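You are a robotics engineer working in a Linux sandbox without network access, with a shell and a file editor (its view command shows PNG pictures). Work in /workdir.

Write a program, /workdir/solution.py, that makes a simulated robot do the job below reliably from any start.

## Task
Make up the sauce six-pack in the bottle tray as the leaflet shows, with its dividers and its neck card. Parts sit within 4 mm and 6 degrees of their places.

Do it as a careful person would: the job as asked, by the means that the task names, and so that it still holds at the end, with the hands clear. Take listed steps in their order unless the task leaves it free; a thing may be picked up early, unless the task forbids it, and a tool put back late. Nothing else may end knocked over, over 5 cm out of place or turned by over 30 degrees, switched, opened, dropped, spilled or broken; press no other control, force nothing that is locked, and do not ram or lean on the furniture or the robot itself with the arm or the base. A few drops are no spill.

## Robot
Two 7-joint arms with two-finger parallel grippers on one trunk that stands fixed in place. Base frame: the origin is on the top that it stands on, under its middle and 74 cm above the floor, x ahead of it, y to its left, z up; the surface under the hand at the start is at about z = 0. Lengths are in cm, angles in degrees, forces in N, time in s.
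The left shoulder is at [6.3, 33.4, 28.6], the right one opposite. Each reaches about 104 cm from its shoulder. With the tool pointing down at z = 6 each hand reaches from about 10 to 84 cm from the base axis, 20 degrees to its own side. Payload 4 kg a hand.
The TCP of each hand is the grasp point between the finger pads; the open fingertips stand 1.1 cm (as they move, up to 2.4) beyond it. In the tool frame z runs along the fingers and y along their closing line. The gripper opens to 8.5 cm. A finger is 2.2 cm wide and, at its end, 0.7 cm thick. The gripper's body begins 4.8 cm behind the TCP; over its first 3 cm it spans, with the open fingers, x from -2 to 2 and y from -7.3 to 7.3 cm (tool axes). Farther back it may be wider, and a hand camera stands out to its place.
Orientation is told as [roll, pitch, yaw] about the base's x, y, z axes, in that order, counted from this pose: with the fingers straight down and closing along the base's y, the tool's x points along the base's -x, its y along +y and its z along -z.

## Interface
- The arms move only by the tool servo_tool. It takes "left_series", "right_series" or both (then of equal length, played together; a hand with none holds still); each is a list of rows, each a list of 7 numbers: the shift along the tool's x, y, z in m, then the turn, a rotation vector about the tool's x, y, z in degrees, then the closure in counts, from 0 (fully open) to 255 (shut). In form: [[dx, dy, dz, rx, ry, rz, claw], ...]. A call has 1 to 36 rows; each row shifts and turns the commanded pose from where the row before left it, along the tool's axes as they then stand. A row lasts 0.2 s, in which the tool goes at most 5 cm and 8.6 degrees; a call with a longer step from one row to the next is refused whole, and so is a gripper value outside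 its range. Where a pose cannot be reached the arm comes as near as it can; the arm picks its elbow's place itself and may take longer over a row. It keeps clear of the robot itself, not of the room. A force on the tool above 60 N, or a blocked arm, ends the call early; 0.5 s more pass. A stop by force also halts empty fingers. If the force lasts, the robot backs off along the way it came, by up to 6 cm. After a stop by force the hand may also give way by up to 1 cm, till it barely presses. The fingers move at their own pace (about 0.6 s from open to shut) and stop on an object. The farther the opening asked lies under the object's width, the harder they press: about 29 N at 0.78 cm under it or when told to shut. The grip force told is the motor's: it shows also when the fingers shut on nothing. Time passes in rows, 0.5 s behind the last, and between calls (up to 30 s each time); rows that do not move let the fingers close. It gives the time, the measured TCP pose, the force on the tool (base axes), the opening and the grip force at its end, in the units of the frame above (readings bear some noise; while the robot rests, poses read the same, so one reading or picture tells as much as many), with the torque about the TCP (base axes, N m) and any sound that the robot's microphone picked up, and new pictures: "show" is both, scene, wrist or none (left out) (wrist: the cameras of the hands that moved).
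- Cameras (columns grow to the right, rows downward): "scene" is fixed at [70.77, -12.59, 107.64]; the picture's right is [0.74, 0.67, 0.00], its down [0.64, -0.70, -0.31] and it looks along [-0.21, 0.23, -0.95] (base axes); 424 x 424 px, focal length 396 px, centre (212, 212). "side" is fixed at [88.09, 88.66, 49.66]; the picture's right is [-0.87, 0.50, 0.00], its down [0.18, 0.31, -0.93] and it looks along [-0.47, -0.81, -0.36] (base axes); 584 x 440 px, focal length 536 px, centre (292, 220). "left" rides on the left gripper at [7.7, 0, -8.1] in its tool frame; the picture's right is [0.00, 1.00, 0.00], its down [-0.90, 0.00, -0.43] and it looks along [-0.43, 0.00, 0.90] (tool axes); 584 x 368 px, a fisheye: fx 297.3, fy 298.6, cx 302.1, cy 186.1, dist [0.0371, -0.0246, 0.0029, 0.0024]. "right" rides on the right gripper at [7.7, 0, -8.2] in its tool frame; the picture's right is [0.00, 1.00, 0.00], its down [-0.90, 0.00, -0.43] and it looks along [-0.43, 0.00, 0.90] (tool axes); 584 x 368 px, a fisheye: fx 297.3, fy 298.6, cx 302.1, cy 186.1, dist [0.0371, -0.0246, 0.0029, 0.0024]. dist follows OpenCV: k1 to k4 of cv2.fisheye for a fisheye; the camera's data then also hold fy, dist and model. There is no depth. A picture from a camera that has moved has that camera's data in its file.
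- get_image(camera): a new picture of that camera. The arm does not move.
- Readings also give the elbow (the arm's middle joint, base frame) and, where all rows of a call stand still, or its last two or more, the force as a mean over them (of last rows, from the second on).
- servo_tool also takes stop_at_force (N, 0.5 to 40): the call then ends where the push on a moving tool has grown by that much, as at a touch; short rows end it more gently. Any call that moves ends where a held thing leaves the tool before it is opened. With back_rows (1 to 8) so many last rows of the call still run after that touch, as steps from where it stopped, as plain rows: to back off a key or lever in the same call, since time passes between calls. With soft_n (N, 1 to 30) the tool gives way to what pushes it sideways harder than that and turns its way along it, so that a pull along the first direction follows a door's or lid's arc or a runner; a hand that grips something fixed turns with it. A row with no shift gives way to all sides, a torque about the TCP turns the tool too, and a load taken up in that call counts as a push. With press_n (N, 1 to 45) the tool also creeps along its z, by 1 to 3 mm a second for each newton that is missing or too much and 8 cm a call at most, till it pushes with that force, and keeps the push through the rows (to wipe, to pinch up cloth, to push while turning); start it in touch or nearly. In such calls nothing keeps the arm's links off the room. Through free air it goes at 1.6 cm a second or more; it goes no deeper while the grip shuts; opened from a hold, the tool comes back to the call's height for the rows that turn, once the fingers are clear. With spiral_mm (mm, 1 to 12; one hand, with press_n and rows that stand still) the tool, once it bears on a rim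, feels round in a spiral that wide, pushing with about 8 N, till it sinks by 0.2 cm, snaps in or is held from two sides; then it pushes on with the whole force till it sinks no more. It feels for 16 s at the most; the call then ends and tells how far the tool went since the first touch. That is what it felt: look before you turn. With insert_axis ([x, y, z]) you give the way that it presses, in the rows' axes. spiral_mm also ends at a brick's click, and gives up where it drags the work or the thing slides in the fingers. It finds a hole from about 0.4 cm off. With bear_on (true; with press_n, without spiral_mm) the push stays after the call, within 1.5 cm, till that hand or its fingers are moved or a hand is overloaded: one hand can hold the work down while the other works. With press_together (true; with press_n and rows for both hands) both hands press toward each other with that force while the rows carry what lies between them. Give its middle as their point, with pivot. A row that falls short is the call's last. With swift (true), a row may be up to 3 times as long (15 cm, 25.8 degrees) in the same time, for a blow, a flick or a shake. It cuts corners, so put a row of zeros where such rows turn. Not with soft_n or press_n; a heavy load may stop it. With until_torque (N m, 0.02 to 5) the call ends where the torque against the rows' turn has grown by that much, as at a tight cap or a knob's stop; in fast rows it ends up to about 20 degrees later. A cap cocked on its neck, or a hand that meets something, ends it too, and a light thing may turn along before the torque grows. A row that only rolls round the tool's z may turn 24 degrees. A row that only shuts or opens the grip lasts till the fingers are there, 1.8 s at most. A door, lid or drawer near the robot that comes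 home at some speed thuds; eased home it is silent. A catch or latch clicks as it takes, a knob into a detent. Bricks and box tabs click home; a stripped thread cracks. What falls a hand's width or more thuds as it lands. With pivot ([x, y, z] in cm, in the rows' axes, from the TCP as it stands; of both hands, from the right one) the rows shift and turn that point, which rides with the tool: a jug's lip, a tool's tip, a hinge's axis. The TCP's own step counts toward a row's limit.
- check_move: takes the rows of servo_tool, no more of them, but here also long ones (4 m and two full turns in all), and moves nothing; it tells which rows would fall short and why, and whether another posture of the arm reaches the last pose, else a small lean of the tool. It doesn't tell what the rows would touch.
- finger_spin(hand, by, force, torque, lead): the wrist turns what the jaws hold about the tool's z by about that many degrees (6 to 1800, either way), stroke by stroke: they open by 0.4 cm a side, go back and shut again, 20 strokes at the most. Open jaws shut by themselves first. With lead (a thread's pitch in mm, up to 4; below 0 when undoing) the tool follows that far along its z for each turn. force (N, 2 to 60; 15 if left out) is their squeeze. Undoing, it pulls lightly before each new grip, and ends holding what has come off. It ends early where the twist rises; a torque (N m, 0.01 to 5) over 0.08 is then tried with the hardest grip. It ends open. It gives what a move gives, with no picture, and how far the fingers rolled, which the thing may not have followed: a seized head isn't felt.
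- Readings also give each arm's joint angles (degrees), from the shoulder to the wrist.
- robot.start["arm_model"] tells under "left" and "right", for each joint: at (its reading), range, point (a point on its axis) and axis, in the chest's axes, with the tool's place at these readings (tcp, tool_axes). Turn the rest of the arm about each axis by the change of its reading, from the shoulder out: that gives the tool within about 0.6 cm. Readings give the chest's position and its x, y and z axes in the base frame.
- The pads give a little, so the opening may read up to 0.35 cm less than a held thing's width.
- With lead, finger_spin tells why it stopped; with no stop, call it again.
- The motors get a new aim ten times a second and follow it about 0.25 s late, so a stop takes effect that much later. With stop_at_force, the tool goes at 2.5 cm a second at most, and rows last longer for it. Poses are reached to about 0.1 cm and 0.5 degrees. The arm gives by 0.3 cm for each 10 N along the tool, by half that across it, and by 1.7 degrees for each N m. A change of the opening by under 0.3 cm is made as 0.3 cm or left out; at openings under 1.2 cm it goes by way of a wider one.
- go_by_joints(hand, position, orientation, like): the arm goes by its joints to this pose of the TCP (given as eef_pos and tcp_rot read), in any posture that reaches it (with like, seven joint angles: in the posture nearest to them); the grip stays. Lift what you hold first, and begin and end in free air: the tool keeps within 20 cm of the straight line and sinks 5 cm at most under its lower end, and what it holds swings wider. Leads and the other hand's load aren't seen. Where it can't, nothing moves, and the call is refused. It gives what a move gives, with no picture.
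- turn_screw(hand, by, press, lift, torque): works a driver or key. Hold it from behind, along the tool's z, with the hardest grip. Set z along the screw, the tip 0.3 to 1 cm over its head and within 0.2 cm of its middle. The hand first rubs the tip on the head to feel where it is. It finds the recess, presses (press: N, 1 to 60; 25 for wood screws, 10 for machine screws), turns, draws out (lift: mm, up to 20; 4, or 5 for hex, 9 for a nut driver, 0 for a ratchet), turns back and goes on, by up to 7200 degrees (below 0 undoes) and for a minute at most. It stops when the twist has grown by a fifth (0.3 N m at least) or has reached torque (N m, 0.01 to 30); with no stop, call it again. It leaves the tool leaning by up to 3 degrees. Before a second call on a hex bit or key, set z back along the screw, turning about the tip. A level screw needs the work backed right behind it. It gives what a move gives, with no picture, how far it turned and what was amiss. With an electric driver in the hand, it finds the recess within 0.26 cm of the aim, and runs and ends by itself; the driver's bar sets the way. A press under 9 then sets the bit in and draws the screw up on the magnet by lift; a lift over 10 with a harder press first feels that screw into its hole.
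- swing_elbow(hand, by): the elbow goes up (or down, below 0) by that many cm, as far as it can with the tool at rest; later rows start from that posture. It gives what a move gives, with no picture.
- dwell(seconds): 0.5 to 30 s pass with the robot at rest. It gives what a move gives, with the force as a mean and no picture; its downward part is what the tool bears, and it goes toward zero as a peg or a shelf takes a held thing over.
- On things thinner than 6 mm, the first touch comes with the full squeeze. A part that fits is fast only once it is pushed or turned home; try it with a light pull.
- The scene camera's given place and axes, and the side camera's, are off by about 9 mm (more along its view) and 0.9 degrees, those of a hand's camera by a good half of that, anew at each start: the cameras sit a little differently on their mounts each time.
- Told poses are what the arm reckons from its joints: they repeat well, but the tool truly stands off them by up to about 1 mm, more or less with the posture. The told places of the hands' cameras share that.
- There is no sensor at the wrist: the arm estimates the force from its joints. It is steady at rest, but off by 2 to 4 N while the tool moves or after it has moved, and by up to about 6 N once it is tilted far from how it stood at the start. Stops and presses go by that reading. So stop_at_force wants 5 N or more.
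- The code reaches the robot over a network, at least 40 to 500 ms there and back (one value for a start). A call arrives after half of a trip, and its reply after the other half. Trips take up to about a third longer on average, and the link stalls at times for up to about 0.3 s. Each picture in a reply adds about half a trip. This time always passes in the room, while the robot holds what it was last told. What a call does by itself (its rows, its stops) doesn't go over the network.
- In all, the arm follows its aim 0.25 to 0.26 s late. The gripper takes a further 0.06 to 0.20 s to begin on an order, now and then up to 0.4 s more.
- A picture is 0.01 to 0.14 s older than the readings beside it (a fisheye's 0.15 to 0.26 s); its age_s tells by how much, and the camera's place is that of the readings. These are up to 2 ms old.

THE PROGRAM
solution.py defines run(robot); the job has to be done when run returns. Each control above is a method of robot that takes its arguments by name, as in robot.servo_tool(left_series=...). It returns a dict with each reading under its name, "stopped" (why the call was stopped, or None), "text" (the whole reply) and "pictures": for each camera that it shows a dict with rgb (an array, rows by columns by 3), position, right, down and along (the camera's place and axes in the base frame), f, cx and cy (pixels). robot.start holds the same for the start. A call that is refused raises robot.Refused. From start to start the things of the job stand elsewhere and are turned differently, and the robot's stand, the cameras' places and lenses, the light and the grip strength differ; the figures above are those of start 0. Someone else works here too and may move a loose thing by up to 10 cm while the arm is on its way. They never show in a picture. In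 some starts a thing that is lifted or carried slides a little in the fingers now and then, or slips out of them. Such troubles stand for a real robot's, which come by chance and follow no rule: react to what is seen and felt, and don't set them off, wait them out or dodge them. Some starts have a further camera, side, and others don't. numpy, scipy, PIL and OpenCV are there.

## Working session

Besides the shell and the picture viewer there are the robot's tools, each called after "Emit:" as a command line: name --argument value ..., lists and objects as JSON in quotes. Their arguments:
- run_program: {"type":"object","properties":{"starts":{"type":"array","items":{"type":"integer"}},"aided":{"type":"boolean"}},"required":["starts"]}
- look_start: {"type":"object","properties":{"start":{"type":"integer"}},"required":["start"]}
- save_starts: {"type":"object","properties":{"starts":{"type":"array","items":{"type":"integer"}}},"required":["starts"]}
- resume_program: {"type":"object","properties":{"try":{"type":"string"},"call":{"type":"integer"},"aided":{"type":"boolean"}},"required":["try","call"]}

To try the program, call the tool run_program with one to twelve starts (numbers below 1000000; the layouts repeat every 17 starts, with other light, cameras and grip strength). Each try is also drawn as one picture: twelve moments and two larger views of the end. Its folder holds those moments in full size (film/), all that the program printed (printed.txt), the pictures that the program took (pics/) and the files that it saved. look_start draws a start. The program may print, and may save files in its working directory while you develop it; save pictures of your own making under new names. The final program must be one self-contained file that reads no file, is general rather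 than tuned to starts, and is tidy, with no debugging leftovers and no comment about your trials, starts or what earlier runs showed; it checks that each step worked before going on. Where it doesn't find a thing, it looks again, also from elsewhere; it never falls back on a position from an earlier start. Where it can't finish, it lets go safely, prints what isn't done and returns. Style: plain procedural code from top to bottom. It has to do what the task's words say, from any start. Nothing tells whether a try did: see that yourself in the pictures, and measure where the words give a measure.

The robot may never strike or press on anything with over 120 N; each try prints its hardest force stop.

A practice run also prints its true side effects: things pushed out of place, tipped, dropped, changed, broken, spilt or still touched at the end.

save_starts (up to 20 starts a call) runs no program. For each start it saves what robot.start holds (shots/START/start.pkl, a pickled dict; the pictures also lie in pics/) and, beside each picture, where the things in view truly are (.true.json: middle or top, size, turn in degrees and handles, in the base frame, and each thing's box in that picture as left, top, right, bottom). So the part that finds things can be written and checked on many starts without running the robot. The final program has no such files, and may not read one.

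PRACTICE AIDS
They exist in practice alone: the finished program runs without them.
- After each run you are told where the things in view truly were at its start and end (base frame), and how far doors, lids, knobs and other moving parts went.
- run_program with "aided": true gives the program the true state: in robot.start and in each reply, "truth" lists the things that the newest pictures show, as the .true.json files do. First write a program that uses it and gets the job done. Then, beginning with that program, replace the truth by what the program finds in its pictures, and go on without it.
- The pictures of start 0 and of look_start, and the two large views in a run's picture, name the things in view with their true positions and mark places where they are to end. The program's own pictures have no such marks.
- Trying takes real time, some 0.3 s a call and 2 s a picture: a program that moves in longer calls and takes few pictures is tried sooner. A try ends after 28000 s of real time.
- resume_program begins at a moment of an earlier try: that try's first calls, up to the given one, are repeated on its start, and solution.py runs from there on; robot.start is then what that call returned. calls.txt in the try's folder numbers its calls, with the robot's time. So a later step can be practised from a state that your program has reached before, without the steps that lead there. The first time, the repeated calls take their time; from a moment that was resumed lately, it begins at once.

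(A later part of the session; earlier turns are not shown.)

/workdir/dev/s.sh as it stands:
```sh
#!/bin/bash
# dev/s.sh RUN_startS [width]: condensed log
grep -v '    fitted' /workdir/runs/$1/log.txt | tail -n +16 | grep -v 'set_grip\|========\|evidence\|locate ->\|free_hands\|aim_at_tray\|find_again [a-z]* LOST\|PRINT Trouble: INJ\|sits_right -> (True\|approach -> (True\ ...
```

Emit:
run_program --starts '[640,641,642,643,644,645,646,647,648,649,650,651]' --aided true

```text
start 640: the program ran to its end; ended at 1698 s after 617 calls; force stops 0; side effects: sauce green1 on the floor; picture: runs/031_start640/film.png
truly, at the start (base frame, cm): long divider middle [14.9, 13.4, 3.5], turned 45.0 degrees; short divider middle [20.5, 7.8, 3.5], turned 45.0 degrees; short divider middle [17.7, 10.6, 3.5], turned 45.0 degrees; red sauce bottle middle [51.7, 30.9, 6.5], turned 114.0 degrees; red sauce bottle middle [55.8, 42.4, 6.5], turned -168.0 degrees; green sauce bottle middle [63.6, 57.8, 6.5], turned 117.0 degrees; green sauce bottle middle [44.0, 15.4, 6.5], turned -177.0 degrees; yellow sauce bottle middle [39.3, 44.3, 6.5], turned 11.0 degrees; yellow sauce bottle middle [69.6, 31.2, 6.5], turned 105.0 degrees; neck card middle [37.3, 2.5, 3.2], turned 143.0 degrees; six-pack leaflet middle [26.3, 53.3, 13.3], turned 44.0 degrees; bottle tray middle [38.9, 24.7, 2.6], turned 45.0 degrees
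truly, at the end (base frame, cm): long divider middle [38.9, 24.8, 3.2], turned 45.0 degrees; short divider middle [40.7, 26.7, 3.2], turned -45.0 degrees; short divider middle [37.0, 23.0, 3.2], turned -45.0 degrees; red sauce bottle middle [51.7, 30.9, 6.5], turned 114.0 degrees; red sauce bottle middle [55.8, 42.4, 6.5], turned -168.0 degrees; green sauce bottle middle [63.6, 57.8, 6.5], turned 117.0 degrees; green sauce bottle middle [80.5, -5.6, -71.7], turned 41.0 degrees; yellow sauce bottle middle [39.3, 44.3, 6.5], turned 11.0 degrees; yellow sauce bottle middle [69.6, 31.2, 6.5], turned 105.0 degrees; neck card middle [37.3, 2.5, 3.2], turned 143.0 degrees
Trouble: INJECT 58.
Trouble: INJECT 105.
Trouble: INJECT 173.
Trouble: the green bottle is not in the hand.
Trouble: the green bottle is not in the hand.
Trouble: the green bottle is not in the hand.
Trouble: the green bottle is not to be found.
Trouble: the green bottle is not to be found.
Trouble: the green bottle is not to be found.
Not in place: green bottle, green bottle, red bottle, red bottle, yellow bottle, yellow bottle, neck card.
t 1697.9 calls 617 cpu 326 MB 289

start 641: the program ran to its end; ended at 1334 s after 589 calls; force stops 0; side effects: none; picture: runs/031_start641/film.png
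truly, at the start (base frame, cm): long divider middle [29.0, 50.0, 3.5], turned -90.0 degrees; short divider middle [21.0, 50.0, 3.5], turned -90.0 degrees; short divider middle [25.0, 50.0, 3.5], turned -90.0 degrees; red sauce bottle middle [21.9, -15.3, 6.5], turned -149.0 degrees; red sauce bottle middle [12.8, 4.2, 6.5], turned 54.0 degrees; green sauce bottle middle [41.8, -14.2, 6.5], turned -142.0 degrees; green sauce bottle middle [7.5, 13.3, 6.5], turned 108.0 degrees; yellow sauce bottle middle [2.6, -20.7, 6.5], turned -178.0 degrees; yellow sauce bottle middle [28.5, -6.2, 6.5], turned 97.0 degrees; neck card middle [9.0, 62.4, 3.2], turned 61.0 degrees; six-pack leaflet middle [51.5, 24.5, 13.3], turned -106.0 degrees; bottle tray middle [20.0, 25.0, 2.6], turned -90.0 degrees
truly, at the end (base frame, cm): long divider middle [20.1, 25.3, 3.2], turned -90.0 degrees; short divider middle [20.2, 27.9, 3.2], turned 180.0 degrees; short divider middle [20.1, 22.5, 3.2], turned 0.0 degrees; red sauce bottle middle [22.7, 19.7, 6.7], turned 169.0 degrees; red sauce bottle middle [17.3, 30.4, 6.7], turned -15.0 degrees; green sauce bottle middle [22.6, 25.0, 6.7], turned -53.0 degrees; green sauce bottle middle [17.3, 25.0, 6.7], turned 99.0 degrees; yellow sauce bottle middle [22.6, 30.4, 6.7], turned 50.0 degrees; yellow sauce bottle middle [17.3, 19.7, 6.7], turned 103.0 degrees; neck card middle [20.0, 25.0, 12.5], turned -90.0 degrees
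Trouble: INJECT 58.
Trouble: the long divider is not in the hand.
Trouble: the short divider is not in the hand.
Trouble: INJECT 175.
Trouble: INJECT 298.
Trouble: INJECT 361.
Trouble: INJECT 448.
Trouble: INJECT 549.
The six-pack is made up.
t 1334.3 calls 589 cpu 204 MB 254

start 642: the program ran to its end; ended at 1249 s after 604 calls; force stops 0; side effects: none; picture: runs/031_start642/film.png
truly, at the start (base frame, cm): long divider middle [7.8, -14.9, 3.5], turned 45.0 degrees; short divider middle [13.4, -20.5, 3.5], turned 45.0 degrees; short divider middle [10.6, -17.7, 3.5], turned 45.0 degrees; red sauce bottle middle [44.6, 9.4, 6.5], turned -114.0 degrees; red sauce bottle middle [60.6, 8.0, 6.5], turned 27.0 degrees; green sauce bottle middle [53.7, 2.2, 6.5], turned -159.0 degrees; green sauce bottle middle [40.4, -16.3, 6.5], turned -85.0 degrees; yellow sauce bottle middle [51.1, -11.1, 6.5], turned 1.0 degrees; yellow sauce bottle middle [61.9, 21.4, 6.5], turned -145.0 degrees; neck card middle [27.0, -32.5, 3.2], turned -130.0 degrees; bottle tray middle [31.8, -3.5, 2.6], turned 45.0 degrees; six-pack leaflet middle [19.5, 19.5, 13.3], turned 45.0 degrees
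truly, at the end (base frame, cm): long divider middle [31.9, -3.6, 3.2], turned 45.0 degrees; short divider middle [30.0, -5.5, 3.2], turned 135.0 degrees; short divider middle [33.8, -1.7, 3.2], turned 135.0 degrees; red sauce bottle middle [30.1, -9.2, 6.7], turned -157.0 degrees; red sauce bottle middle [33.7, 2.0, 6.7], turned 102.0 degrees; green sauce bottle middle [30.0, -1.7, 6.7], turned 156.0 degrees; green sauce bottle middle [33.7, -5.4, 6.7], turned -75.0 degrees; yellow sauce bottle middle [26.3, -5.4, 6.7], turned 17.0 degrees; yellow sauce bottle middle [37.4, -1.7, 6.7], turned -55.0 degrees; neck card middle [31.9, -3.6, 12.5], turned -135.0 degrees
Trouble: INJECT 78.
Trouble: the short divider is not in the hand.
Trouble: INJECT 273.
Trouble: INJECT 317.
Trouble: INJECT 344.
Trouble: INJECT 497.
Trouble: INJECT 565.
The six-pack is made up.
t 1248.9 calls 604 cpu 234 MB 254

start 643: the program ran to its end; ended at 1154 s after 535 calls; force stops 0; side effects: none; picture: runs/031_start643/film.png
truly, at the start (base frame, cm): long divider middle [11.0, 0.0, 3.5], turned 90.0 degrees; short divider middle [19.0, 0.0, 3.5], turned 90.0 degrees; short divider middle [15.0, 0.0, 3.5], turned 90.0 degrees; red sauce bottle middle [18.6, 41.1, 6.5], turned -23.0 degrees; red sauce bottle middle [9.8, 20.6, 6.5], turned -121.0 degrees; green sauce bottle middle [-5.3, 56.7, 6.5], turned 102.0 degrees; green sauce bottle middle [34.7, 27.3, 6.5], turned -62.0 degrees; yellow sauce bottle middle [5.0, 53.8, 6.5], turned 81.0 degrees; yellow sauce bottle middle [16.0, 67.7, 6.5], turned -120.0 degrees; neck card middle [30.4, 2.9, 3.2], turned -14.0 degrees; bottle tray middle [20.0, 25.0, 2.6], turned 90.0 degrees
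truly, at the end (base frame, cm): long divider middle [19.9, 25.0, 3.2], turned 90.0 degrees; short divider middle [20.0, 22.4, 3.2], turned 0.0 degrees; short divider middle [19.9, 27.6, 3.2], turned 0.0 degrees; red sauce bottle middle [22.6, 19.8, 6.7], turned 5.0 degrees; red sauce bottle middle [17.4, 30.3, 6.7], turned -136.0 degrees; green sauce bottle middle [22.6, 25.0, 6.7], turned 52.0 degrees; green sauce bottle middle [17.3, 25.0, 6.7], turned -34.0 degrees; yellow sauce bottle middle [22.6, 30.3, 6.7], turned 77.0 degrees; yellow sauce bottle middle [17.2, 19.8, 6.7], turned 50.0 degrees; neck card middle [20.0, 25.1, 12.5], turned -90.0 degrees
Trouble: INJECT 56.
Trouble: INJECT 107.
Trouble: INJECT 181.
Trouble: INJECT 291.
Trouble: the left arm did not arrive (stopped (left hand): the held thing left the tool; the commanded pose is now the measured one).
Trouble: the left arm did not arrive (stopped (left hand): the held thing left the tool; the commanded pose is now the measured one).
Trouble: INJECT 494.
The six-pack is made up.
t 1153.6 calls 535 cpu 123 MB 256

start 644: the program ran to its end; ended at 1061 s after 504 calls; force stops 0; side effects: none; picture: runs/031_start644/film.png
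truly, at the start (base frame, cm): long divider middle [29.0, 50.0, 3.5], turned -90.0 degrees; short divider middle [21.0, 50.0, 3.5], turned -90.0 degrees; short divider middle [25.0, 50.0, 3.5], turned -90.0 degrees; red sauce bottle middle [17.3, -1.0, 6.5], turned 74.0 degrees; red sauce bottle middle [20.3, 8.8, 6.5], turned -90.0 degrees; green sauce bottle middle [27.3, 7.3, 6.5], turned 88.0 degrees; green sauce bottle middle [8.8, 14.3, 6.5], turned 78.0 degrees; yellow sauce bottle middle [35.1, 0.0, 6.5], turned -32.0 degrees; yellow sauce bottle middle [20.4, -9.9, 6.5], turned 20.0 degrees; neck card middle [8.7, 47.9, 3.2], turned 96.0 degrees; six-pack leaflet middle [46.9, 32.8, 13.3], turned -94.0 degrees; bottle tray middle [20.0, 25.0, 2.6], turned -90.0 degrees
truly, at the end (base frame, cm): long divider middle [20.0, 25.0, 3.2], turned 91.0 degrees; short divider middle [20.0, 22.4, 3.2], turned 1.0 degrees; short divider middle [20.0, 27.7, 3.2], turned -179.0 degrees; red sauce bottle middle [22.6, 19.7, 6.7], turned -33.0 degrees; red sauce bottle middle [17.2, 30.4, 6.7], turned -123.0 degrees; green sauce bottle middle [17.4, 24.9, 6.7], turned 58.0 degrees; green sauce bottle middle [22.6, 25.1, 6.7], turned 51.0 degrees; yellow sauce bottle middle [17.3, 19.6, 6.7], turned 29.0 degrees; yellow sauce bottle middle [22.6, 30.3, 6.7], turned 80.0 degrees; neck card middle [20.0, 25.0, 12.6], turned -90.0 degrees
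Trouble: INJECT 58.
Trouble: the green bottle is not in the hand.
Trouble: INJECT 226.
Trouble: INJECT 274.
Trouble: the red bottle is not in the hand.
Trouble: INJECT 464.
The six-pack is made up.
t 1060.7 calls 504 cpu 148 MB 256

start 645: the program ran to its end; ended at 1332 s after 578 calls; force stops 0; side effects: none; picture: runs/031_start645/film.png
truly, at the start (base frame, cm): long divider middle [29.0, 50.0, 3.5], turned -90.0 degrees; short divider middle [21.0, 50.0, 3.5], turned -90.0 degrees; short divider middle [25.0, 50.0, 3.5], turned -90.0 degrees; red sauce bottle middle [34.5, 2.0, 6.5], turned -74.0 degrees; red sauce bottle middle [16.3, 7.9, 6.5], turned -44.0 degrees; green sauce bottle middle [21.3, -14.9, 6.5], turned 36.0 degrees; green sauce bottle middle [27.0, 2.0, 6.5], turned 104.0 degrees; yellow sauce bottle middle [31.6, 20.7, 6.5], turned -118.0 degrees; yellow sauce bottle middle [22.0, -6.3, 6.5], turned -95.0 degrees; neck card middle [9.6, 49.7, 3.2], turned -77.0 degrees; six-pack leaflet middle [49.1, 30.9, 13.3], turned -84.0 degrees; bottle tray middle [20.0, 25.0, 2.6], turned -90.0 degrees
truly, at the end (base frame, cm): long divider middle [19.9, 25.1, 3.2], turned 89.0 degrees; short divider middle [20.0, 27.8, 3.2], turned 179.0 degrees; short divider middle [19.9, 22.5, 3.2], turned 180.0 degrees; red sauce bottle middle [17.3, 30.4, 6.7], turned -168.0 degrees; red sauce bottle middle [22.7, 19.8, 6.7], turned -49.0 degrees; green sauce bottle middle [22.6, 25.2, 6.7], turned 55.0 degrees; green sauce bottle middle [17.3, 25.2, 6.7], turned 66.0 degrees; yellow sauce bottle middle [17.3, 19.8, 6.7], turned -107.0 degrees; yellow sauce bottle middle [22.7, 30.5, 6.7], turned -122.0 degrees; neck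 card middle [20.0, 25.1, 12.5], turned 90.0 degrees
Trouble: INJECT 76.
Trouble: INJECT 139.
Trouble: INJECT 215.
Trouble: INJECT 285.
Trouble: INJECT 351.
Trouble: INJECT 455.
The six-pack is made up.
t 1332.3 calls 578 cpu 208 MB 290

start 646: the program ran to its end; ended at 534 s after 210 calls; force stops 0; side effects: none; picture: runs/031_start646/film.png
truly, at the start (base frame, cm): long divider middle [31.0, -20.0, 3.5], turned 90.0 degrees; short divider middle [39.0, -20.0, 3.5], turned 90.0 degrees; short divider middle [35.0, -20.0, 3.5], turned 90.0 degrees; red sauce bottle middle [41.4, 20.9, 6.5], turned -20.0 degrees; red sauce bottle middle [58.2, 26.0, 6.5], turned -12.0 degrees; green sauce bottle middle [26.8, 43.4, 6.5], turned -167.0 degrees; green sauce bottle middle [33.3, 29.6, 6.5], turned 26.0 degrees; yellow sauce bottle middle [56.0, -2.1, 6.5], turned 148.0 degrees; yellow sauce bottle middle [48.3, 37.5, 6.5], turned -34.0 degrees; neck card middle [52.5, -20.0, 3.2], turned -161.0 degrees; six-pack leaflet middle [18.2, 1.0, 13.3], turned 92.0 degrees; bottle tray middle [40.0, 5.0, 2.6], turned 90.0 degrees
truly, at the end (base frame, cm): long divider middle [40.1, 5.0, 3.2], turned 90.0 degrees; short divider middle [37.1, -15.9, 3.8], turned 88.0 degrees; short divider middle [34.8, -16.8, 3.5], turned 90.0 degrees; red sauce bottle middle [41.4, 20.9, 6.5], turned -20.0 degrees; red sauce bottle middle [58.2, 26.0, 6.5], turned -12.0 degrees; green sauce bottle middle [26.8, 43.4, 6.5], turned -167.0 degrees; green sauce bottle middle [33.3, 29.6, 6.5], turned 26.0 degrees; yellow sauce bottle middle [56.0, -2.1, 6.5], turned 148.0 degrees; yellow sauce bottle middle [48.3, 37.5, 6.5], turned -34.0 degrees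; neck card middle [50.0, -35.1, 3.2], turned -90.0 degrees
Trouble: INJECT 53.
Trouble: INJECT 100.
Trouble: no arm can bring the short divider to its place.
Trouble: no arm can bring the short divider to its place.
Trouble: no arm can bring the short divider to its place.
Not in place: short divider, short divider, green bottle, green bottle, red bottle, red bottle, yellow bottle, yellow bottle, neck card.
t 534.0 calls 210 cpu 98 MB 256

start 647: the program ran to its end; ended at 1219 s after 592 calls; force stops 0; side effects: none; picture: runs/031_start647/film.png
truly, at the start (base frame, cm): long divider middle [21.9, -0.7, 3.5], turned 45.0 degrees; short divider middle [27.6, -6.4, 3.5], turned 45.0 degrees; short divider middle [24.7, -3.5, 3.5], turned 45.0 degrees; red sauce bottle middle [63.6, 48.1, 6.5], turned -82.0 degrees; red sauce bottle middle [52.7, 1.5, 6.5], turned -107.0 degrees; green sauce bottle middle [53.1, 29.5, 6.5], turned 155.0 degrees; green sauce bottle middle [62.0, 18.8, 6.5], turned -171.0 degrees; yellow sauce bottle middle [69.4, 9.1, 6.5], turned -23.0 degrees; yellow sauce bottle middle [71.3, 21.3, 6.5], turned -3.0 degrees; neck card middle [34.5, -15.8, 3.2], turned 132.0 degrees
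truly, at the end (base frame, cm): long divider middle [45.8, 10.6, 3.2], turned 45.0 degrees; short divider middle [47.6, 12.5, 3.2], turned -45.0 degrees; short divider middle [43.9, 8.8, 3.2], turned 135.0 degrees; red sauce bottle middle [44.1, 4.9, 6.7], turned -104.0 degrees; red sauce bottle middle [47.8, 16.2, 6.7], turned -85.0 degrees; green sauce bottle middle [47.8, 8.8, 6.7], turned -118.0 degrees; green sauce bottle middle [44.0, 12.4, 6.7], turned 158.0 degrees; yellow sauce bottle middle [51.5, 12.5, 6.7], turned -7.0 degrees; yellow sauce bottle middle [40.2, 8.7, 6.7], turned -76.0 degrees; neck card middle [45.9, 10.6, 12.5], turned -135.0 degrees
Trouble: INJECT 55.
Trouble: INJECT 104.
Trouble: INJECT 173.
Trouble: the red bottle is not in the hand.
Trouble: INJECT 292.
Trouble: the left arm did not arrive (stopped (left hand): the held thing left the tool; the commanded pose is now the measured one).
Trouble: INJECT 402.
Trouble: INJECT 470.
The six-pack is made up.
t 1219.3 calls 592 cpu 182 MB 254

start 648: the program ran to its end; ended at 1141 s after 553 calls; force stops 0; side effects: none; picture: runs/031_start648/film.png
truly, at the start (base frame, cm): long divider middle [29.0, 50.0, 3.5], turned -90.0 degrees; short divider middle [21.0, 50.0, 3.5], turned -90.0 degrees; short divider middle [25.0, 50.0, 3.5], turned -90.0 degrees; red sauce bottle middle [10.3, 20.7, 6.5], turned -161.0 degrees; red sauce bottle middle [11.2, 13.1, 6.5], turned -94.0 degrees; green sauce bottle middle [4.2, -16.7, 6.5], turned -152.0 degrees; green sauce bottle middle [25.0, -6.8, 6.5], turned 123.0 degrees; yellow sauce bottle middle [35.9, 27.1, 6.5], turned 62.0 degrees; yellow sauce bottle middle [29.4, 9.4, 6.5], turned 43.0 degrees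; neck card middle [6.9, 48.5, 3.2], turned -99.0 degrees; six-pack leaflet middle [51.2, 20.9, 13.3], turned -92.0 degrees; bottle tray middle [20.0, 25.0, 2.6], turned -90.0 degrees
truly, at the end (base frame, cm): long divider middle [20.0, 25.2, 3.2], turned 90.0 degrees; short divider middle [20.0, 27.8, 3.2], turned 0.0 degrees; short divider middle [20.0, 22.5, 3.2], turned 180.0 degrees; red sauce bottle middle [22.7, 19.8, 6.7], turned -56.0 degrees; red sauce bottle middle [17.4, 30.5, 6.7], turned -138.0 degrees; green sauce bottle middle [22.9, 25.1, 6.7], turned 126.0 degrees; green sauce bottle middle [17.4, 25.2, 6.7], turned 98.0 degrees; yellow sauce bottle middle [22.8, 30.4, 6.7], turned 87.0 degrees; yellow sauce bottle middle [17.3, 19.7, 6.7], turned 122.0 degrees; neck card middle [20.0, 25.2, 12.6], turned 90.0 degrees
Trouble: INJECT 76.
Trouble: INJECT 126.
Trouble: INJECT 189.
Trouble: INJECT 252.
Trouble: INJECT 303.
Trouble: INJECT 349.
Trouble: INJECT 417.
The six-pack is made up.
t 1140.9 calls 553 cpu 169 MB 255

start 649: the program ran to its end; ended at 994 s after 467 calls; force stops 0; side effects: none; picture: runs/031_start649/film.png
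truly, at the start (base frame, cm): long divider middle [31.0, -20.0, 3.5], turned 90.0 degrees; short divider middle [39.0, -20.0, 3.5], turned 90.0 degrees; short divider middle [35.0, -20.0, 3.5], turned 90.0 degrees; red sauce bottle middle [44.2, 36.5, 6.5], turned -125.0 degrees; red sauce bottle middle [20.1, 29.4, 6.5], turned 93.0 degrees; green sauce bottle middle [50.7, 46.9, 6.5], turned -146.0 degrees; green sauce bottle middle [50.1, 11.7, 6.5], turned -155.0 degrees; yellow sauce bottle middle [34.9, 45.9, 6.5], turned -117.0 degrees; yellow sauce bottle middle [35.8, 20.9, 6.5], turned 126.0 degrees; neck card middle [49.9, -14.0, 3.2], turned -47.0 degrees; bottle tray middle [40.0, 5.0, 2.6], turned 90.0 degrees; six-pack leaflet middle [17.1, -2.6, 13.3], turned 94.0 degrees
truly, at the end (base frame, cm): long divider middle [40.2, 5.0, 3.2], turned 90.0 degrees; short divider middle [40.2, 2.3, 3.2], turned -180.0 degrees; short divider middle [40.2, 7.7, 3.2], turned -180.0 degrees; red sauce bottle middle [37.4, 10.3, 6.7], turned -153.0 degrees; red sauce bottle middle [42.7, -0.2, 6.7], turned -2.0 degrees; green sauce bottle middle [42.7, 5.1, 6.7], turned 117.0 degrees; green sauce bottle middle [37.5, 5.0, 6.7], turned -174.0 degrees; yellow sauce bottle middle [42.6, 10.5, 6.7], turned -72.0 degrees; yellow sauce bottle middle [37.4, -0.3, 6.7], turned 152.0 degrees; neck card middle [40.1, 5.0, 12.5], turned -90.0 degrees
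Trouble: INJECT 53.
Trouble: INJECT 160.
Trouble: the right arm did not arrive (stopped (right hand): the held thing left the tool; the commanded pose is now the measured one).
Trouble: INJECT 349.
The six-pack is made up.
t 993.8 calls 467 cpu 121 MB 254

start 650: the program ran to its end; ended at 1847 s after 851 calls; force stops 0; side effects: none; picture: runs/031_start650/film.png
truly, at the start (base frame, cm): long divider middle [14.8, -7.8, 3.5], turned 45.0 degrees; short divider middle [20.5, -13.4, 3.5], turned 45.0 degrees; short divider middle [17.7, -10.6, 3.5], turned 45.0 degrees; red sauce bottle middle [51.5, 8.6, 6.5], turned 81.0 degrees; red sauce bottle middle [57.2, 34.9, 6.5], turned 108.0 degrees; green sauce bottle middle [58.3, 13.4, 6.5], turned -37.0 degrees; green sauce bottle middle [52.7, 45.5, 6.5], turned -90.0 degrees; yellow sauce bottle middle [49.5, -9.9, 6.5], turned -36.0 degrees; yellow sauce bottle middle [76.1, 15.0, 6.5], turned -109.0 degrees; neck card middle [29.4, -20.0, 3.2], turned 145.0 degrees; six-pack leaflet middle [24.0, 24.8, 13.3], turned 45.0 degrees; bottle tray middle [38.9, 3.5, 2.6], turned 45.0 degrees
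truly, at the end (base frame, cm): long divider middle [38.8, 3.4, 3.2], turned 45.0 degrees; short divider middle [36.9, 1.6, 3.2], turned -45.0 degrees; short divider middle [40.7, 5.3, 3.2], turned -45.0 degrees; red sauce bottle middle [40.7, 9.1, 6.7], turned 10.0 degrees; red sauce bottle middle [37.0, -2.2, 6.7], turned -32.0 degrees; green sauce bottle middle [40.8, 1.6, 6.7], turned -102.0 degrees; green sauce bottle middle [37.1, 5.4, 6.7], turned -69.0 degrees; yellow sauce bottle middle [33.2, 1.8, 6.7], turned -54.0 degrees; yellow sauce bottle middle [44.4, 5.3, 6.7], turned -179.0 degrees; neck card middle [38.8, 3.5, 12.5], turned -136.0 degrees
Trouble: INJECT 73.
Trouble: INJECT 103.
Trouble: INJECT 180.
Trouble: INJECT 211.
Trouble: the left arm did not arrive (stopped (left hand): the held thing left the tool; the commanded pose is now the measured one).
Trouble: INJECT 537.
Trouble: the left arm did not arrive (stopped (left hand): the held thing left the tool; the commanded pose is now the measured one).
Trouble: the red bottle is not in the hand.
Trouble: INJECT 656.
Trouble: INJECT 721.
Trouble: INJECT 811.
The six-pack is made up.
t 1847.0 calls 851 cpu 417 MB 255

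start 651: the program ran to its end; ended at 1219 s after 531 calls; force stops 0; side effects: none; picture: runs/031_start651/film.png
truly, at the start (base frame, cm): long divider middle [29.0, 50.0, 3.5], turned -90.0 degrees; short divider middle [21.0, 50.0, 3.5], turned -90.0 degrees; short divider middle [25.0, 50.0, 3.5], turned -90.0 degrees; red sauce bottle middle [41.0, -4.1, 6.5], turned -131.0 degrees; red sauce bottle middle [25.2, -16.4, 6.5], turned -119.0 degrees; green sauce bottle middle [10.7, 11.4, 6.5], turned 173.0 degrees; green sauce bottle middle [7.9, 21.9, 6.5], turned -137.0 degrees; yellow sauce bottle middle [25.2, -8.0, 6.5], turned -39.0 degrees; yellow sauce bottle middle [27.7, 3.9, 6.5], turned -168.0 degrees; neck card middle [6.0, 46.9, 3.2], turned -13.0 degrees; six-pack leaflet middle [47.2, 37.0, 13.3], turned -76.0 degrees; bottle tray middle [20.0, 25.0, 2.6], turned -90.0 degrees
truly, at the end (base frame, cm): long divider middle [19.9, 24.9, 3.2], turned 90.0 degrees; short divider middle [8.3, 53.3, 0.2], turned -86.0 degrees; short divider middle [19.8, 22.3, 3.2], turned 180.0 degrees; red sauce bottle middle [41.0, -4.1, 6.5], turned -131.0 degrees; red sauce bottle middle [25.2, -16.4, 6.5], turned -119.0 degrees; green sauce bottle middle [10.7, 11.4, 6.5], turned 173.0 degrees; green sauce bottle middle [7.9, 21.9, 6.5], turned -137.0 degrees; yellow sauce bottle middle [25.2, -8.0, 6.5], turned -39.0 degrees; yellow sauce bottle middle [27.7, 3.9, 6.5], turned -168.0 degrees; neck card middle [10.0, -14.8, 3.2], turned -90.0 degrees
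Trouble: INJECT 56.
Trouble: INJECT 107.
Trouble: INJECT 141.
Trouble: no arm can bring the short divider to its place.
Trouble: no arm can bring the short divider to its place.
Trouble: no arm can bring the short divider to its place.
Not in place: short divider, green bottle, green bottle, red bottle, red bottle, yellow bottle, yellow bottle, neck card.
t 1219.2 calls 531 cpu 232 MB 256
```

```bash
cd /workdir; dev/s.sh 031_start640 170 | grep -v "lower -> (True\|take -> " | tail -52 | head -46
```

```text
[c73] find_again -> long at [26.07 21.45 3.53] lean 5 err [-0.03 -0.05 -0.07] tilt 6 (13.2s)
[c73] plan_step -> right cost 1.0 grip 0.3,2.6 lean 0 to [38.88 24.72 0.3 ] lean 0
[c90] plan_step -> right cost 2.9 grip 0.3,2.6 lean 0 to [37.01 22.84 0.3 ] lean 0
[c102] INJECT short 0 [19.26 12.11 13.8 ]
[c120] find_again -> short at [18.41 11.21 3.5 ] lean 0 err [ 0.01 -0.09 0. ] tilt 0 (11.1s)
[c120] plan_step -> right cost 2.9 grip 0.3,2.6 lean 0 to [37.01 22.84 0.3 ] lean 0
[c140] plan_step -> right cost 2.5 grip 0.3,2.6 lean 0 to [40.75 26.6 0.3 ] lean 0
[c160] plan_step -> right cost 0.4 grip 2.6,5.0 lean 0 to [37. 26.59 0.3 ] lean 0
[c170] INJECT green 0.37 [42.11 19.24 21.08]
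[c207] find_again -> green at [70.76 4.68 7.32] lean 169 err [ 7.16 -53.12 0.82] tilt 0 (15.7s)
[c207] plan_step -> right cost 21.7 grip 4.6,7.0 lean 115 to [50.45 15.43 2.3 ] lean 90
[c213] GONE [74, 75, 76] green at [70.76 4.68 7.32] lean 169 err [ 7.16 -53.12 0.82] tilt 0 (7.679399490356445, 13.168975830078125)
[c213] approach -> (False, 'green LOST at [70.76 4.68 7.32] lean 169 err [ 7.16 -53.12 0.82] tilt 0') (0.5s)
[c244] find_again -> green at [69.78 3.92 6.8 ] lean 167 err [ 6.18 -53.88 0.3 ] tilt 0 (17.3s)
[c244] plan_step -> right cost 20.4 grip 4.6,7.0 lean 115 to [45.43 19.55 2.3 ] lean 90
[c250] GONE [91, 92, 93] green at [69.78 3.92 6.8 ] lean 167 err [ 6.18 -53.88 0.3 ] tilt 0 (6.3825364112854, 9.830243110656738)
[c250] approach -> (False, 'green LOST at [69.78 3.92 6.8 ] lean 167 err [ 6.18 -53.88 0.3 ] tilt 0') (0.4s)
[c281] find_again -> green at [69.66 4.35 2.3 ] lean 90 err [ 6.06 -53.45 -4.2 ] tilt 0 (16.4s)
[c281] plan_step -> right cost 14.5 grip 4.6,7.0 lean 70 to [50. 15. 0.] lean 0
[c293] PRINT Trouble: the green bottle is not in the hand.
[c327] find_again -> green at [69.97 4.01 2.3 ] lean 90 err [ 6.37 -53.79 -4.2 ] tilt 0 (16.7s)
[c327] plan_step -> right cost 14.5 grip 4.6,7.0 lean 70 to [50. 15. 0.] lean 0
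[c336] approach -> (False, 'green at [70.16 2.34 2.3 ] lean 90 err [ 6.56 -55.46 -4.2 ] tilt 0') (0.6s)
[c336] plan_step -> right cost 13.7 grip 4.6,7.0 lean 70 to [50. 15. 0.] lean 0
[c341] GONE [130, 131, 132] green at [70.16 2.34 2.3 ] lean 90 err [ 6.56 -55.46 -4.2 ] tilt 0 (5.074982643127441, 6.776651859283447)
[c341] approach -> (False, 'green LOST at [70.16 2.34 2.3 ] lean 90 err [ 6.56 -55.46 -4.2 ] tilt 0') (0.4s)
[c353] find_again -> green at [70.78 4.91 2.3 ] lean 90 err [ 7.18 -52.89 -4.2 ] tilt 0 (6.5s)
[c353] plan_step -> right cost 14.5 grip 4.6,7.0 lean 70 to [55. 20. 0.] lean 0
[c364] PRINT Trouble: the green bottle is not in the hand.
[c398] find_again -> green at [70.09 3.9 6.99] lean 167 err [ 6.49 -53.9 0.49] tilt 0 (15.7s)
[c398] plan_step -> right cost 20.3 grip 4.6,7.0 lean 115 to [45.43 19.55 2.3 ] lean 90
[c404] GONE [157, 158, 159] green at [70.09 3.9 6.99] lean 167 err [ 6.49 -53.9 0.49] tilt 0 (7.1031317710876465, 11.477174758911133)
[c404] approach -> (False, 'green LOST at [70.09 3.9 6.99] lean 167 err [ 6.49 -53.9 0.49] tilt 0') (0.4s)
[c435] find_again -> green at [70.27 3.78 2.3 ] lean 90 err [ 6.67 -54.02 -4.2 ] tilt 0 (15.3s)
[c435] plan_step -> right cost 14.5 grip 4.6,7.0 lean 70 to [50. 15. 0.] lean 0
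[c444] approach -> (False, 'green at [70.44 2.08 2.3 ] lean 90 err [ 6.84 -55.72 -4.2 ] tilt 0') (0.6s)
[c444] plan_step -> right cost 13.7 grip 4.6,7.0 lean 70 to [50. 15. 0.] lean 0
[c449] GONE [178, 179, 180] green at [70.44 2.08 2.3 ] lean 90 err [ 6.84 -55.72 -4.2 ] tilt 0 (5.2988200187683105, 7.46182918548584)
[c449] approach -> (False, 'green LOST at [70.44 2.08 2.3 ] lean 90 err [ 6.84 -55.72 -4.2 ] tilt 0') (0.4s)
[c461] find_again -> green at [69.46 4.34 6.45] lean 0 err [ 5.86 -53.46 -0.05] tilt 0 (5.8s)
[c461] plan_step -> right cost 1.4 grip 2.6,5.0 lean 10 to [37. 26.59 0.3 ] lean 0
[c472] PRINT Trouble: the green bottle is not in the hand.
[c506] find_again -> green at [69.92 4.23 2.3 ] lean 90 err [ 6.32 -53.57 -4.2 ] tilt 0 (13.7s)
[c506] plan_step -> right cost 14.9 grip 4.6,7.0 lean 70 to [ 20. -10. 0.] lean 0
[c515] approach -> (False, 'green at [69.58 2.4 2.3 ] lean 90 err [ 5.98 -55.4 -4.2 ] tilt 0') (0.6s)
[c515] plan_step -> right cost 13.7 grip 4.6,7.0 lean 70 to [50. 15. 0.] lean 0
```

```bash
cd /workdir && for s in 646 651; do echo == $s; dev/s.sh 031_start$s 160 | grep -v "lower -> (True\|take -> \|stray_bottle" | tail -n +5 | head -64; done
```

```text
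== 646
[c85] plan_step -> right cost 2.7 grip 0.3,2.6 lean 0 to [40.1 2.39 0.3 ] lean 0
[c97] INJECT short 0 [ 39.35 -17.66 13.72]
[c115] find_again -> short at [ 37.1 -19.56 3.79] lean 48 err [ 0.1 0.04 -0.01] tilt 49 (12.4s)
[c115] plan_step -> DRAG left [0.01 3.5 0. ] short at [ 37.1 -19.56 3.79] lean 48 err [ 0.1 0.04 -0.01] tilt 49 (0.8s)
[c128] drag -> short LOST at [ 37.11 -16.06 3.79] lean 48 err [-0.19 -0.16 -0.21] tilt 41 (0.0s)
[c140] find_again -> short at [ 37.28 -15.88 3.74] lean 47 err [ 0.18 0.02 -0.06] tilt 47 (11.0s)
[c140] plan_step -> right cost 2.2 grip 0.3,3.0 lean 0 to [ 50. -35. 0.] lean 0
[c157] PRINT Trouble: no arm can bring the short divider to its place.
[c170] find_again -> short at [ 37.24 -15.87 3.84] lean 45 err [0.14 0.03 0.04] tilt 47 (11.8s)
[c182] find_again -> short at [ 35.15 -16.73 3.5 ] lean 0 err [0.35 0.07 0. ] tilt 7 (10.0s)
[c182] PRINT Trouble: no arm can bring the short divider to its place.
[c194] find_again -> short at [ 37.24 -15.87 3.83] lean 45 err [0.14 0.03 0.03] tilt 47 (9.6s)
[c206] find_again -> short at [ 35.17 -16.75 3.5 ] lean 0 err [ 0.37 0.05 -0. ] tilt 7 (10.4s)
[c206] PRINT Trouble: no arm can bring the short divider to its place.
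[c210] PRINT Not in place: short divider, short divider, green bottle, green bottle, red bottle, red bottle, yellow bottle, yellow bottle, neck card.
== 651
[c93] plan_step -> right cost 5.4 grip 0.3,2.6 lean 20 to [20.02 22.31 0.3 ] lean 0
[c104] INJECT short 0.19 [21.98 42.19 13.17]
[c123] find_again -> short at [18.16 42.19 0.15] lean 90 err [ 0.06 -0.01 -0.15] tilt 89 (10.1s)
[c123] plan_step -> left cost 5.3 grip 0.3,2.6 lean 20 to [20.02 22.31 0.3 ] lean 0
[c138] INJECT short 0 [25.26 52.45 13.71]
[c156] find_again -> short at [22.24 50.71 2.15] lean 90 err [ 0.14 -0.09 -0.05] tilt 90 (12.0s)
[c156] plan_step -> left cost 12.4 grip 5.8,7.2 lean 90 to [ 50. -15. 13.] lean 45 HANDOVER
[c187] stopped servo_tool stopped in row 3 (right hand): the force on the tool changed by as much as was asked
[c190] stopped servo_tool stopped in row 2 (right hand): the force on the tool changed by as much as was asked
[c197] plan_step -> left cost 10.8 grip 0.3,3.0 lean 30 to [ 10. -15. 0.] lean 0
[c213] REFUSED go_by_joints it found no way there; nothing moved
[c215] REFUSED go_by_joints it found no way there; nothing moved
[c221] plan_step -> DRAG right [-5.26 2.89 0. ] short at [18.14 41.96 0.15] lean 90 err [-0.36 -0.14 -1.05] tilt 112 (1.7s)
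[c235] approach -> (False, 'short at [18.25 42.8 0.15] lean 90 err [-0.25 0.7 -1.05] tilt 112') (1.0s)
[c235] plan_step -> DRAG left [-10.96 11.65 0. ] short at [18.25 42.8 0.15] lean 90 err [-0.25 0.7 -1.05] tilt 112 (3.7s)
[c248] approach -> (False, 'short at [18.62 42.08 0.15] lean 90 err [ 0.12 -0.02 -1.05] tilt 112') (1.3s)
[c248] plan_step -> DRAG right [14.3 -7.18 -0. ] short at [18.62 42.08 0.15] lean 90 err [ 0.12 -0.02 -1.05] tilt 112 (4.4s)
[c261] stopped servo_tool stopped in row 8 (right hand): the force on the tool changed by as much as was asked
[c262] drag -> short LOST at [18.54 42.22 0.15] lean 90 err [ 0.04 0.12 -1.05] tilt 112 (0.0s)
[c274] find_again -> short at [18.57 41.93 1.57] lean 112 err [ 0.07 -0.17 0.37] tilt 112 (9.6s)
[c274] plan_step -> DRAG left [-8.88 13.31 0. ] short at [18.57 41.93 1.57] lean 112 err [ 0.07 -0.17 0.37] tilt 112 (3.8s)
[c285] stopped servo_tool stopped in row 9 (left hand): the force on the tool changed by as much as was asked
[c288] drag -> short LOST at [ 9.69 55.24 0.15] lean 90 err [-6.31 13.04 -0.05] tilt 90 (0.0s)
[c300] find_again -> short at [15.98 42.14 0.15] lean 90 err [-0.02 -0.06 -0.05] tilt 90 (8.4s)
[c300] plan_step -> DRAG right [-3.91 4.55 0. ] short at [15.98 42.14 0.15] lean 90 err [-0.02 -0.06 -0.05] tilt 90 (1.8s)
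[c313] stopped servo_tool stopped in row 9 (right hand): the force on the tool changed by as much as was asked
[c315] drag -> short LOST at [12.07 46.79 0.15] lean 90 err [-2.63 3.09 -0.05] tilt 90 (0.0s)
[c332] find_again -> short at [14.84 43.57 0.15] lean 90 err [ 0.14 -0.13 -0.05] tilt 90 (10.6s)
[c332] plan_step -> DRAG right [-1.5 2.6 0. ] short at [14.84 43.57 0.15] lean 90 err [ 0.14 -0.13 -0.05] tilt 90 (1.5s)
[c343] stopped servo_tool stopped in row 9 (right hand): the force on the tool changed by as much as was asked
[c345] drag -> short LOST at [13.28 46.27 0.15] lean 90 err [-0.12 0.37 -0.05] tilt 90 (0.0s)
[c360] find_again -> short at [13.47 45.77 0.15] lean 90 err [ 0.07 -0.13 -0.05] tilt 90 (9.4s)
[c360] plan_step -> DRAG left [-3.5 9.37 0. ] short at [13.47 45.77 0.15] lean 90 err [ 0.07 -0.13 -0.05] tilt 90 (4.2s)
[c370] stopped servo_tool stopped in row 9 (left hand): the force on the tool changed by as much as was asked
[c372] drag -> short LOST at [10.07 55.2 0.15] lean 90 err [-1.03 1.9 -0.05] tilt 90 (0.0s)
[c384] find_again -> short at [11.15 53.17 0.15] lean 90 err [ 0.05 -0.13 -0.05] tilt 90 (9.3s)
[c384] plan_step -> DRAG left [-5.96 0.72 0. ] short at [11.15 53.17 0.15] lean 90 err [ 0.05 -0.13 -0.05] tilt 90 (4.2s)
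[c394] stopped servo_tool stopped in row 9 (left hand): the force on the tool changed by as much as was asked
[c396] drag -> short LOST at [ 5.28 53.91 0.15] lean 90 err [-2.22 0.21 -0.05] tilt 90 (0.0s)
[c408] find_again -> short at [ 7.58 53.56 0.15] lean 90 err [ 0.08 -0.14 -0.05] tilt 90 (8.5s)
[c408] plan_step -> DRAG left [-2.98 0.35 0. ] short at [ 7.58 53.56 0.15] lean 90 err [ 0.08 -0.14 -0.05] tilt 90 (4.0s)
[c418] stopped servo_tool stopped in row 9 (left hand): the force on the tool changed by as much as was asked
[c420] drag -> short LOST at [ 4.73 54.05 0.15] lean 90 err [-1.07 0.55 -0.05] tilt 90 (0.0s)
[c432] find_again -> short at [ 5.89 53.36 0.15] lean 90 err [ 0.09 -0.14 -0.05] tilt 90 (9.2s)
[c432] plan_step -> DRAG left [2.96 0.49 0. ] short at [ 5.89 53.36 0.15] lean 90 err [ 0.09 -0.14 -0.05] tilt 90 (3.7s)
[c442] stopped servo_tool stopped in row 9 (left hand): the force on the tool changed by as much as was asked
[c444] drag -> short LOST at [ 8.9 53.96 0.15] lean 90 err [ 1. 0.36 -0.05] tilt 90 (0.0s)
[c456] find_again -> short at [ 8.02 53.43 0.15] lean 90 err [ 0.12 -0.17 -0.05] tilt 90 (9.6s)
[c456] plan_step -> DRAG left [2.99 0.19 0. ] short at [ 8.02 53.43 0.15] lean 90 err [ 0.12 -0.17 -0.05] tilt 90 (4.1s)
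[c466] stopped servo_tool stopped in row 9 (left hand): the force on the tool changed by as much as was asked
[c468] drag -> short LOST at [11.05 53.75 0.15] lean 90 err [ 1.15 0.35 -0.05] tilt 90 (0.0s)
[c480] find_again -> short at [10.03 53.28 0.15] lean 90 err [ 0.13 -0.12 -0.05] tilt 90 (7.8s)
[c480] plan_step -> DRAG left [-2.94 0.62 0. ] short at [10.03 53.28 0.15] lean 90 err [ 0.13 -0.12 -0.05] tilt 90 (4.2s)
[c490] stopped servo_tool stopped in row 9 (left hand): the force on the tool changed by as much as was asked
[c492] drag -> short LOST at [ 7.21 54.01 0.15] lean 90 err [-1.09 0.71 -0.05] tilt 90 (0.0s)
[c504] find_again -> short at [ 8.42 53.2 0.15] lean 90 err [ 0.12 -0.1 -0.05] tilt 90 (8.2s)
[c504] PRINT Trouble: no arm can bring the short divider to its place.
[c516] find_again -> short at [ 8.43 53.21 0.15] lean 90 err [ 0.13 -0.09 -0.05] tilt 90 (8.5s)
[c516] PRINT Trouble: no arm can bring the short divider to its place.
[c528] find_again -> short at [ 8.42 53.22 0.15] lean 90 err [ 0.12 -0.08 -0.05] tilt 90 (8.0s)
[c528] PRINT Trouble: no arm can bring the short divider to its place.
[c531] PRINT Not in place: short divider, green bottle, green bottle, red bottle, red bottle, yellow bottle, yellow bottle, neck card.
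```

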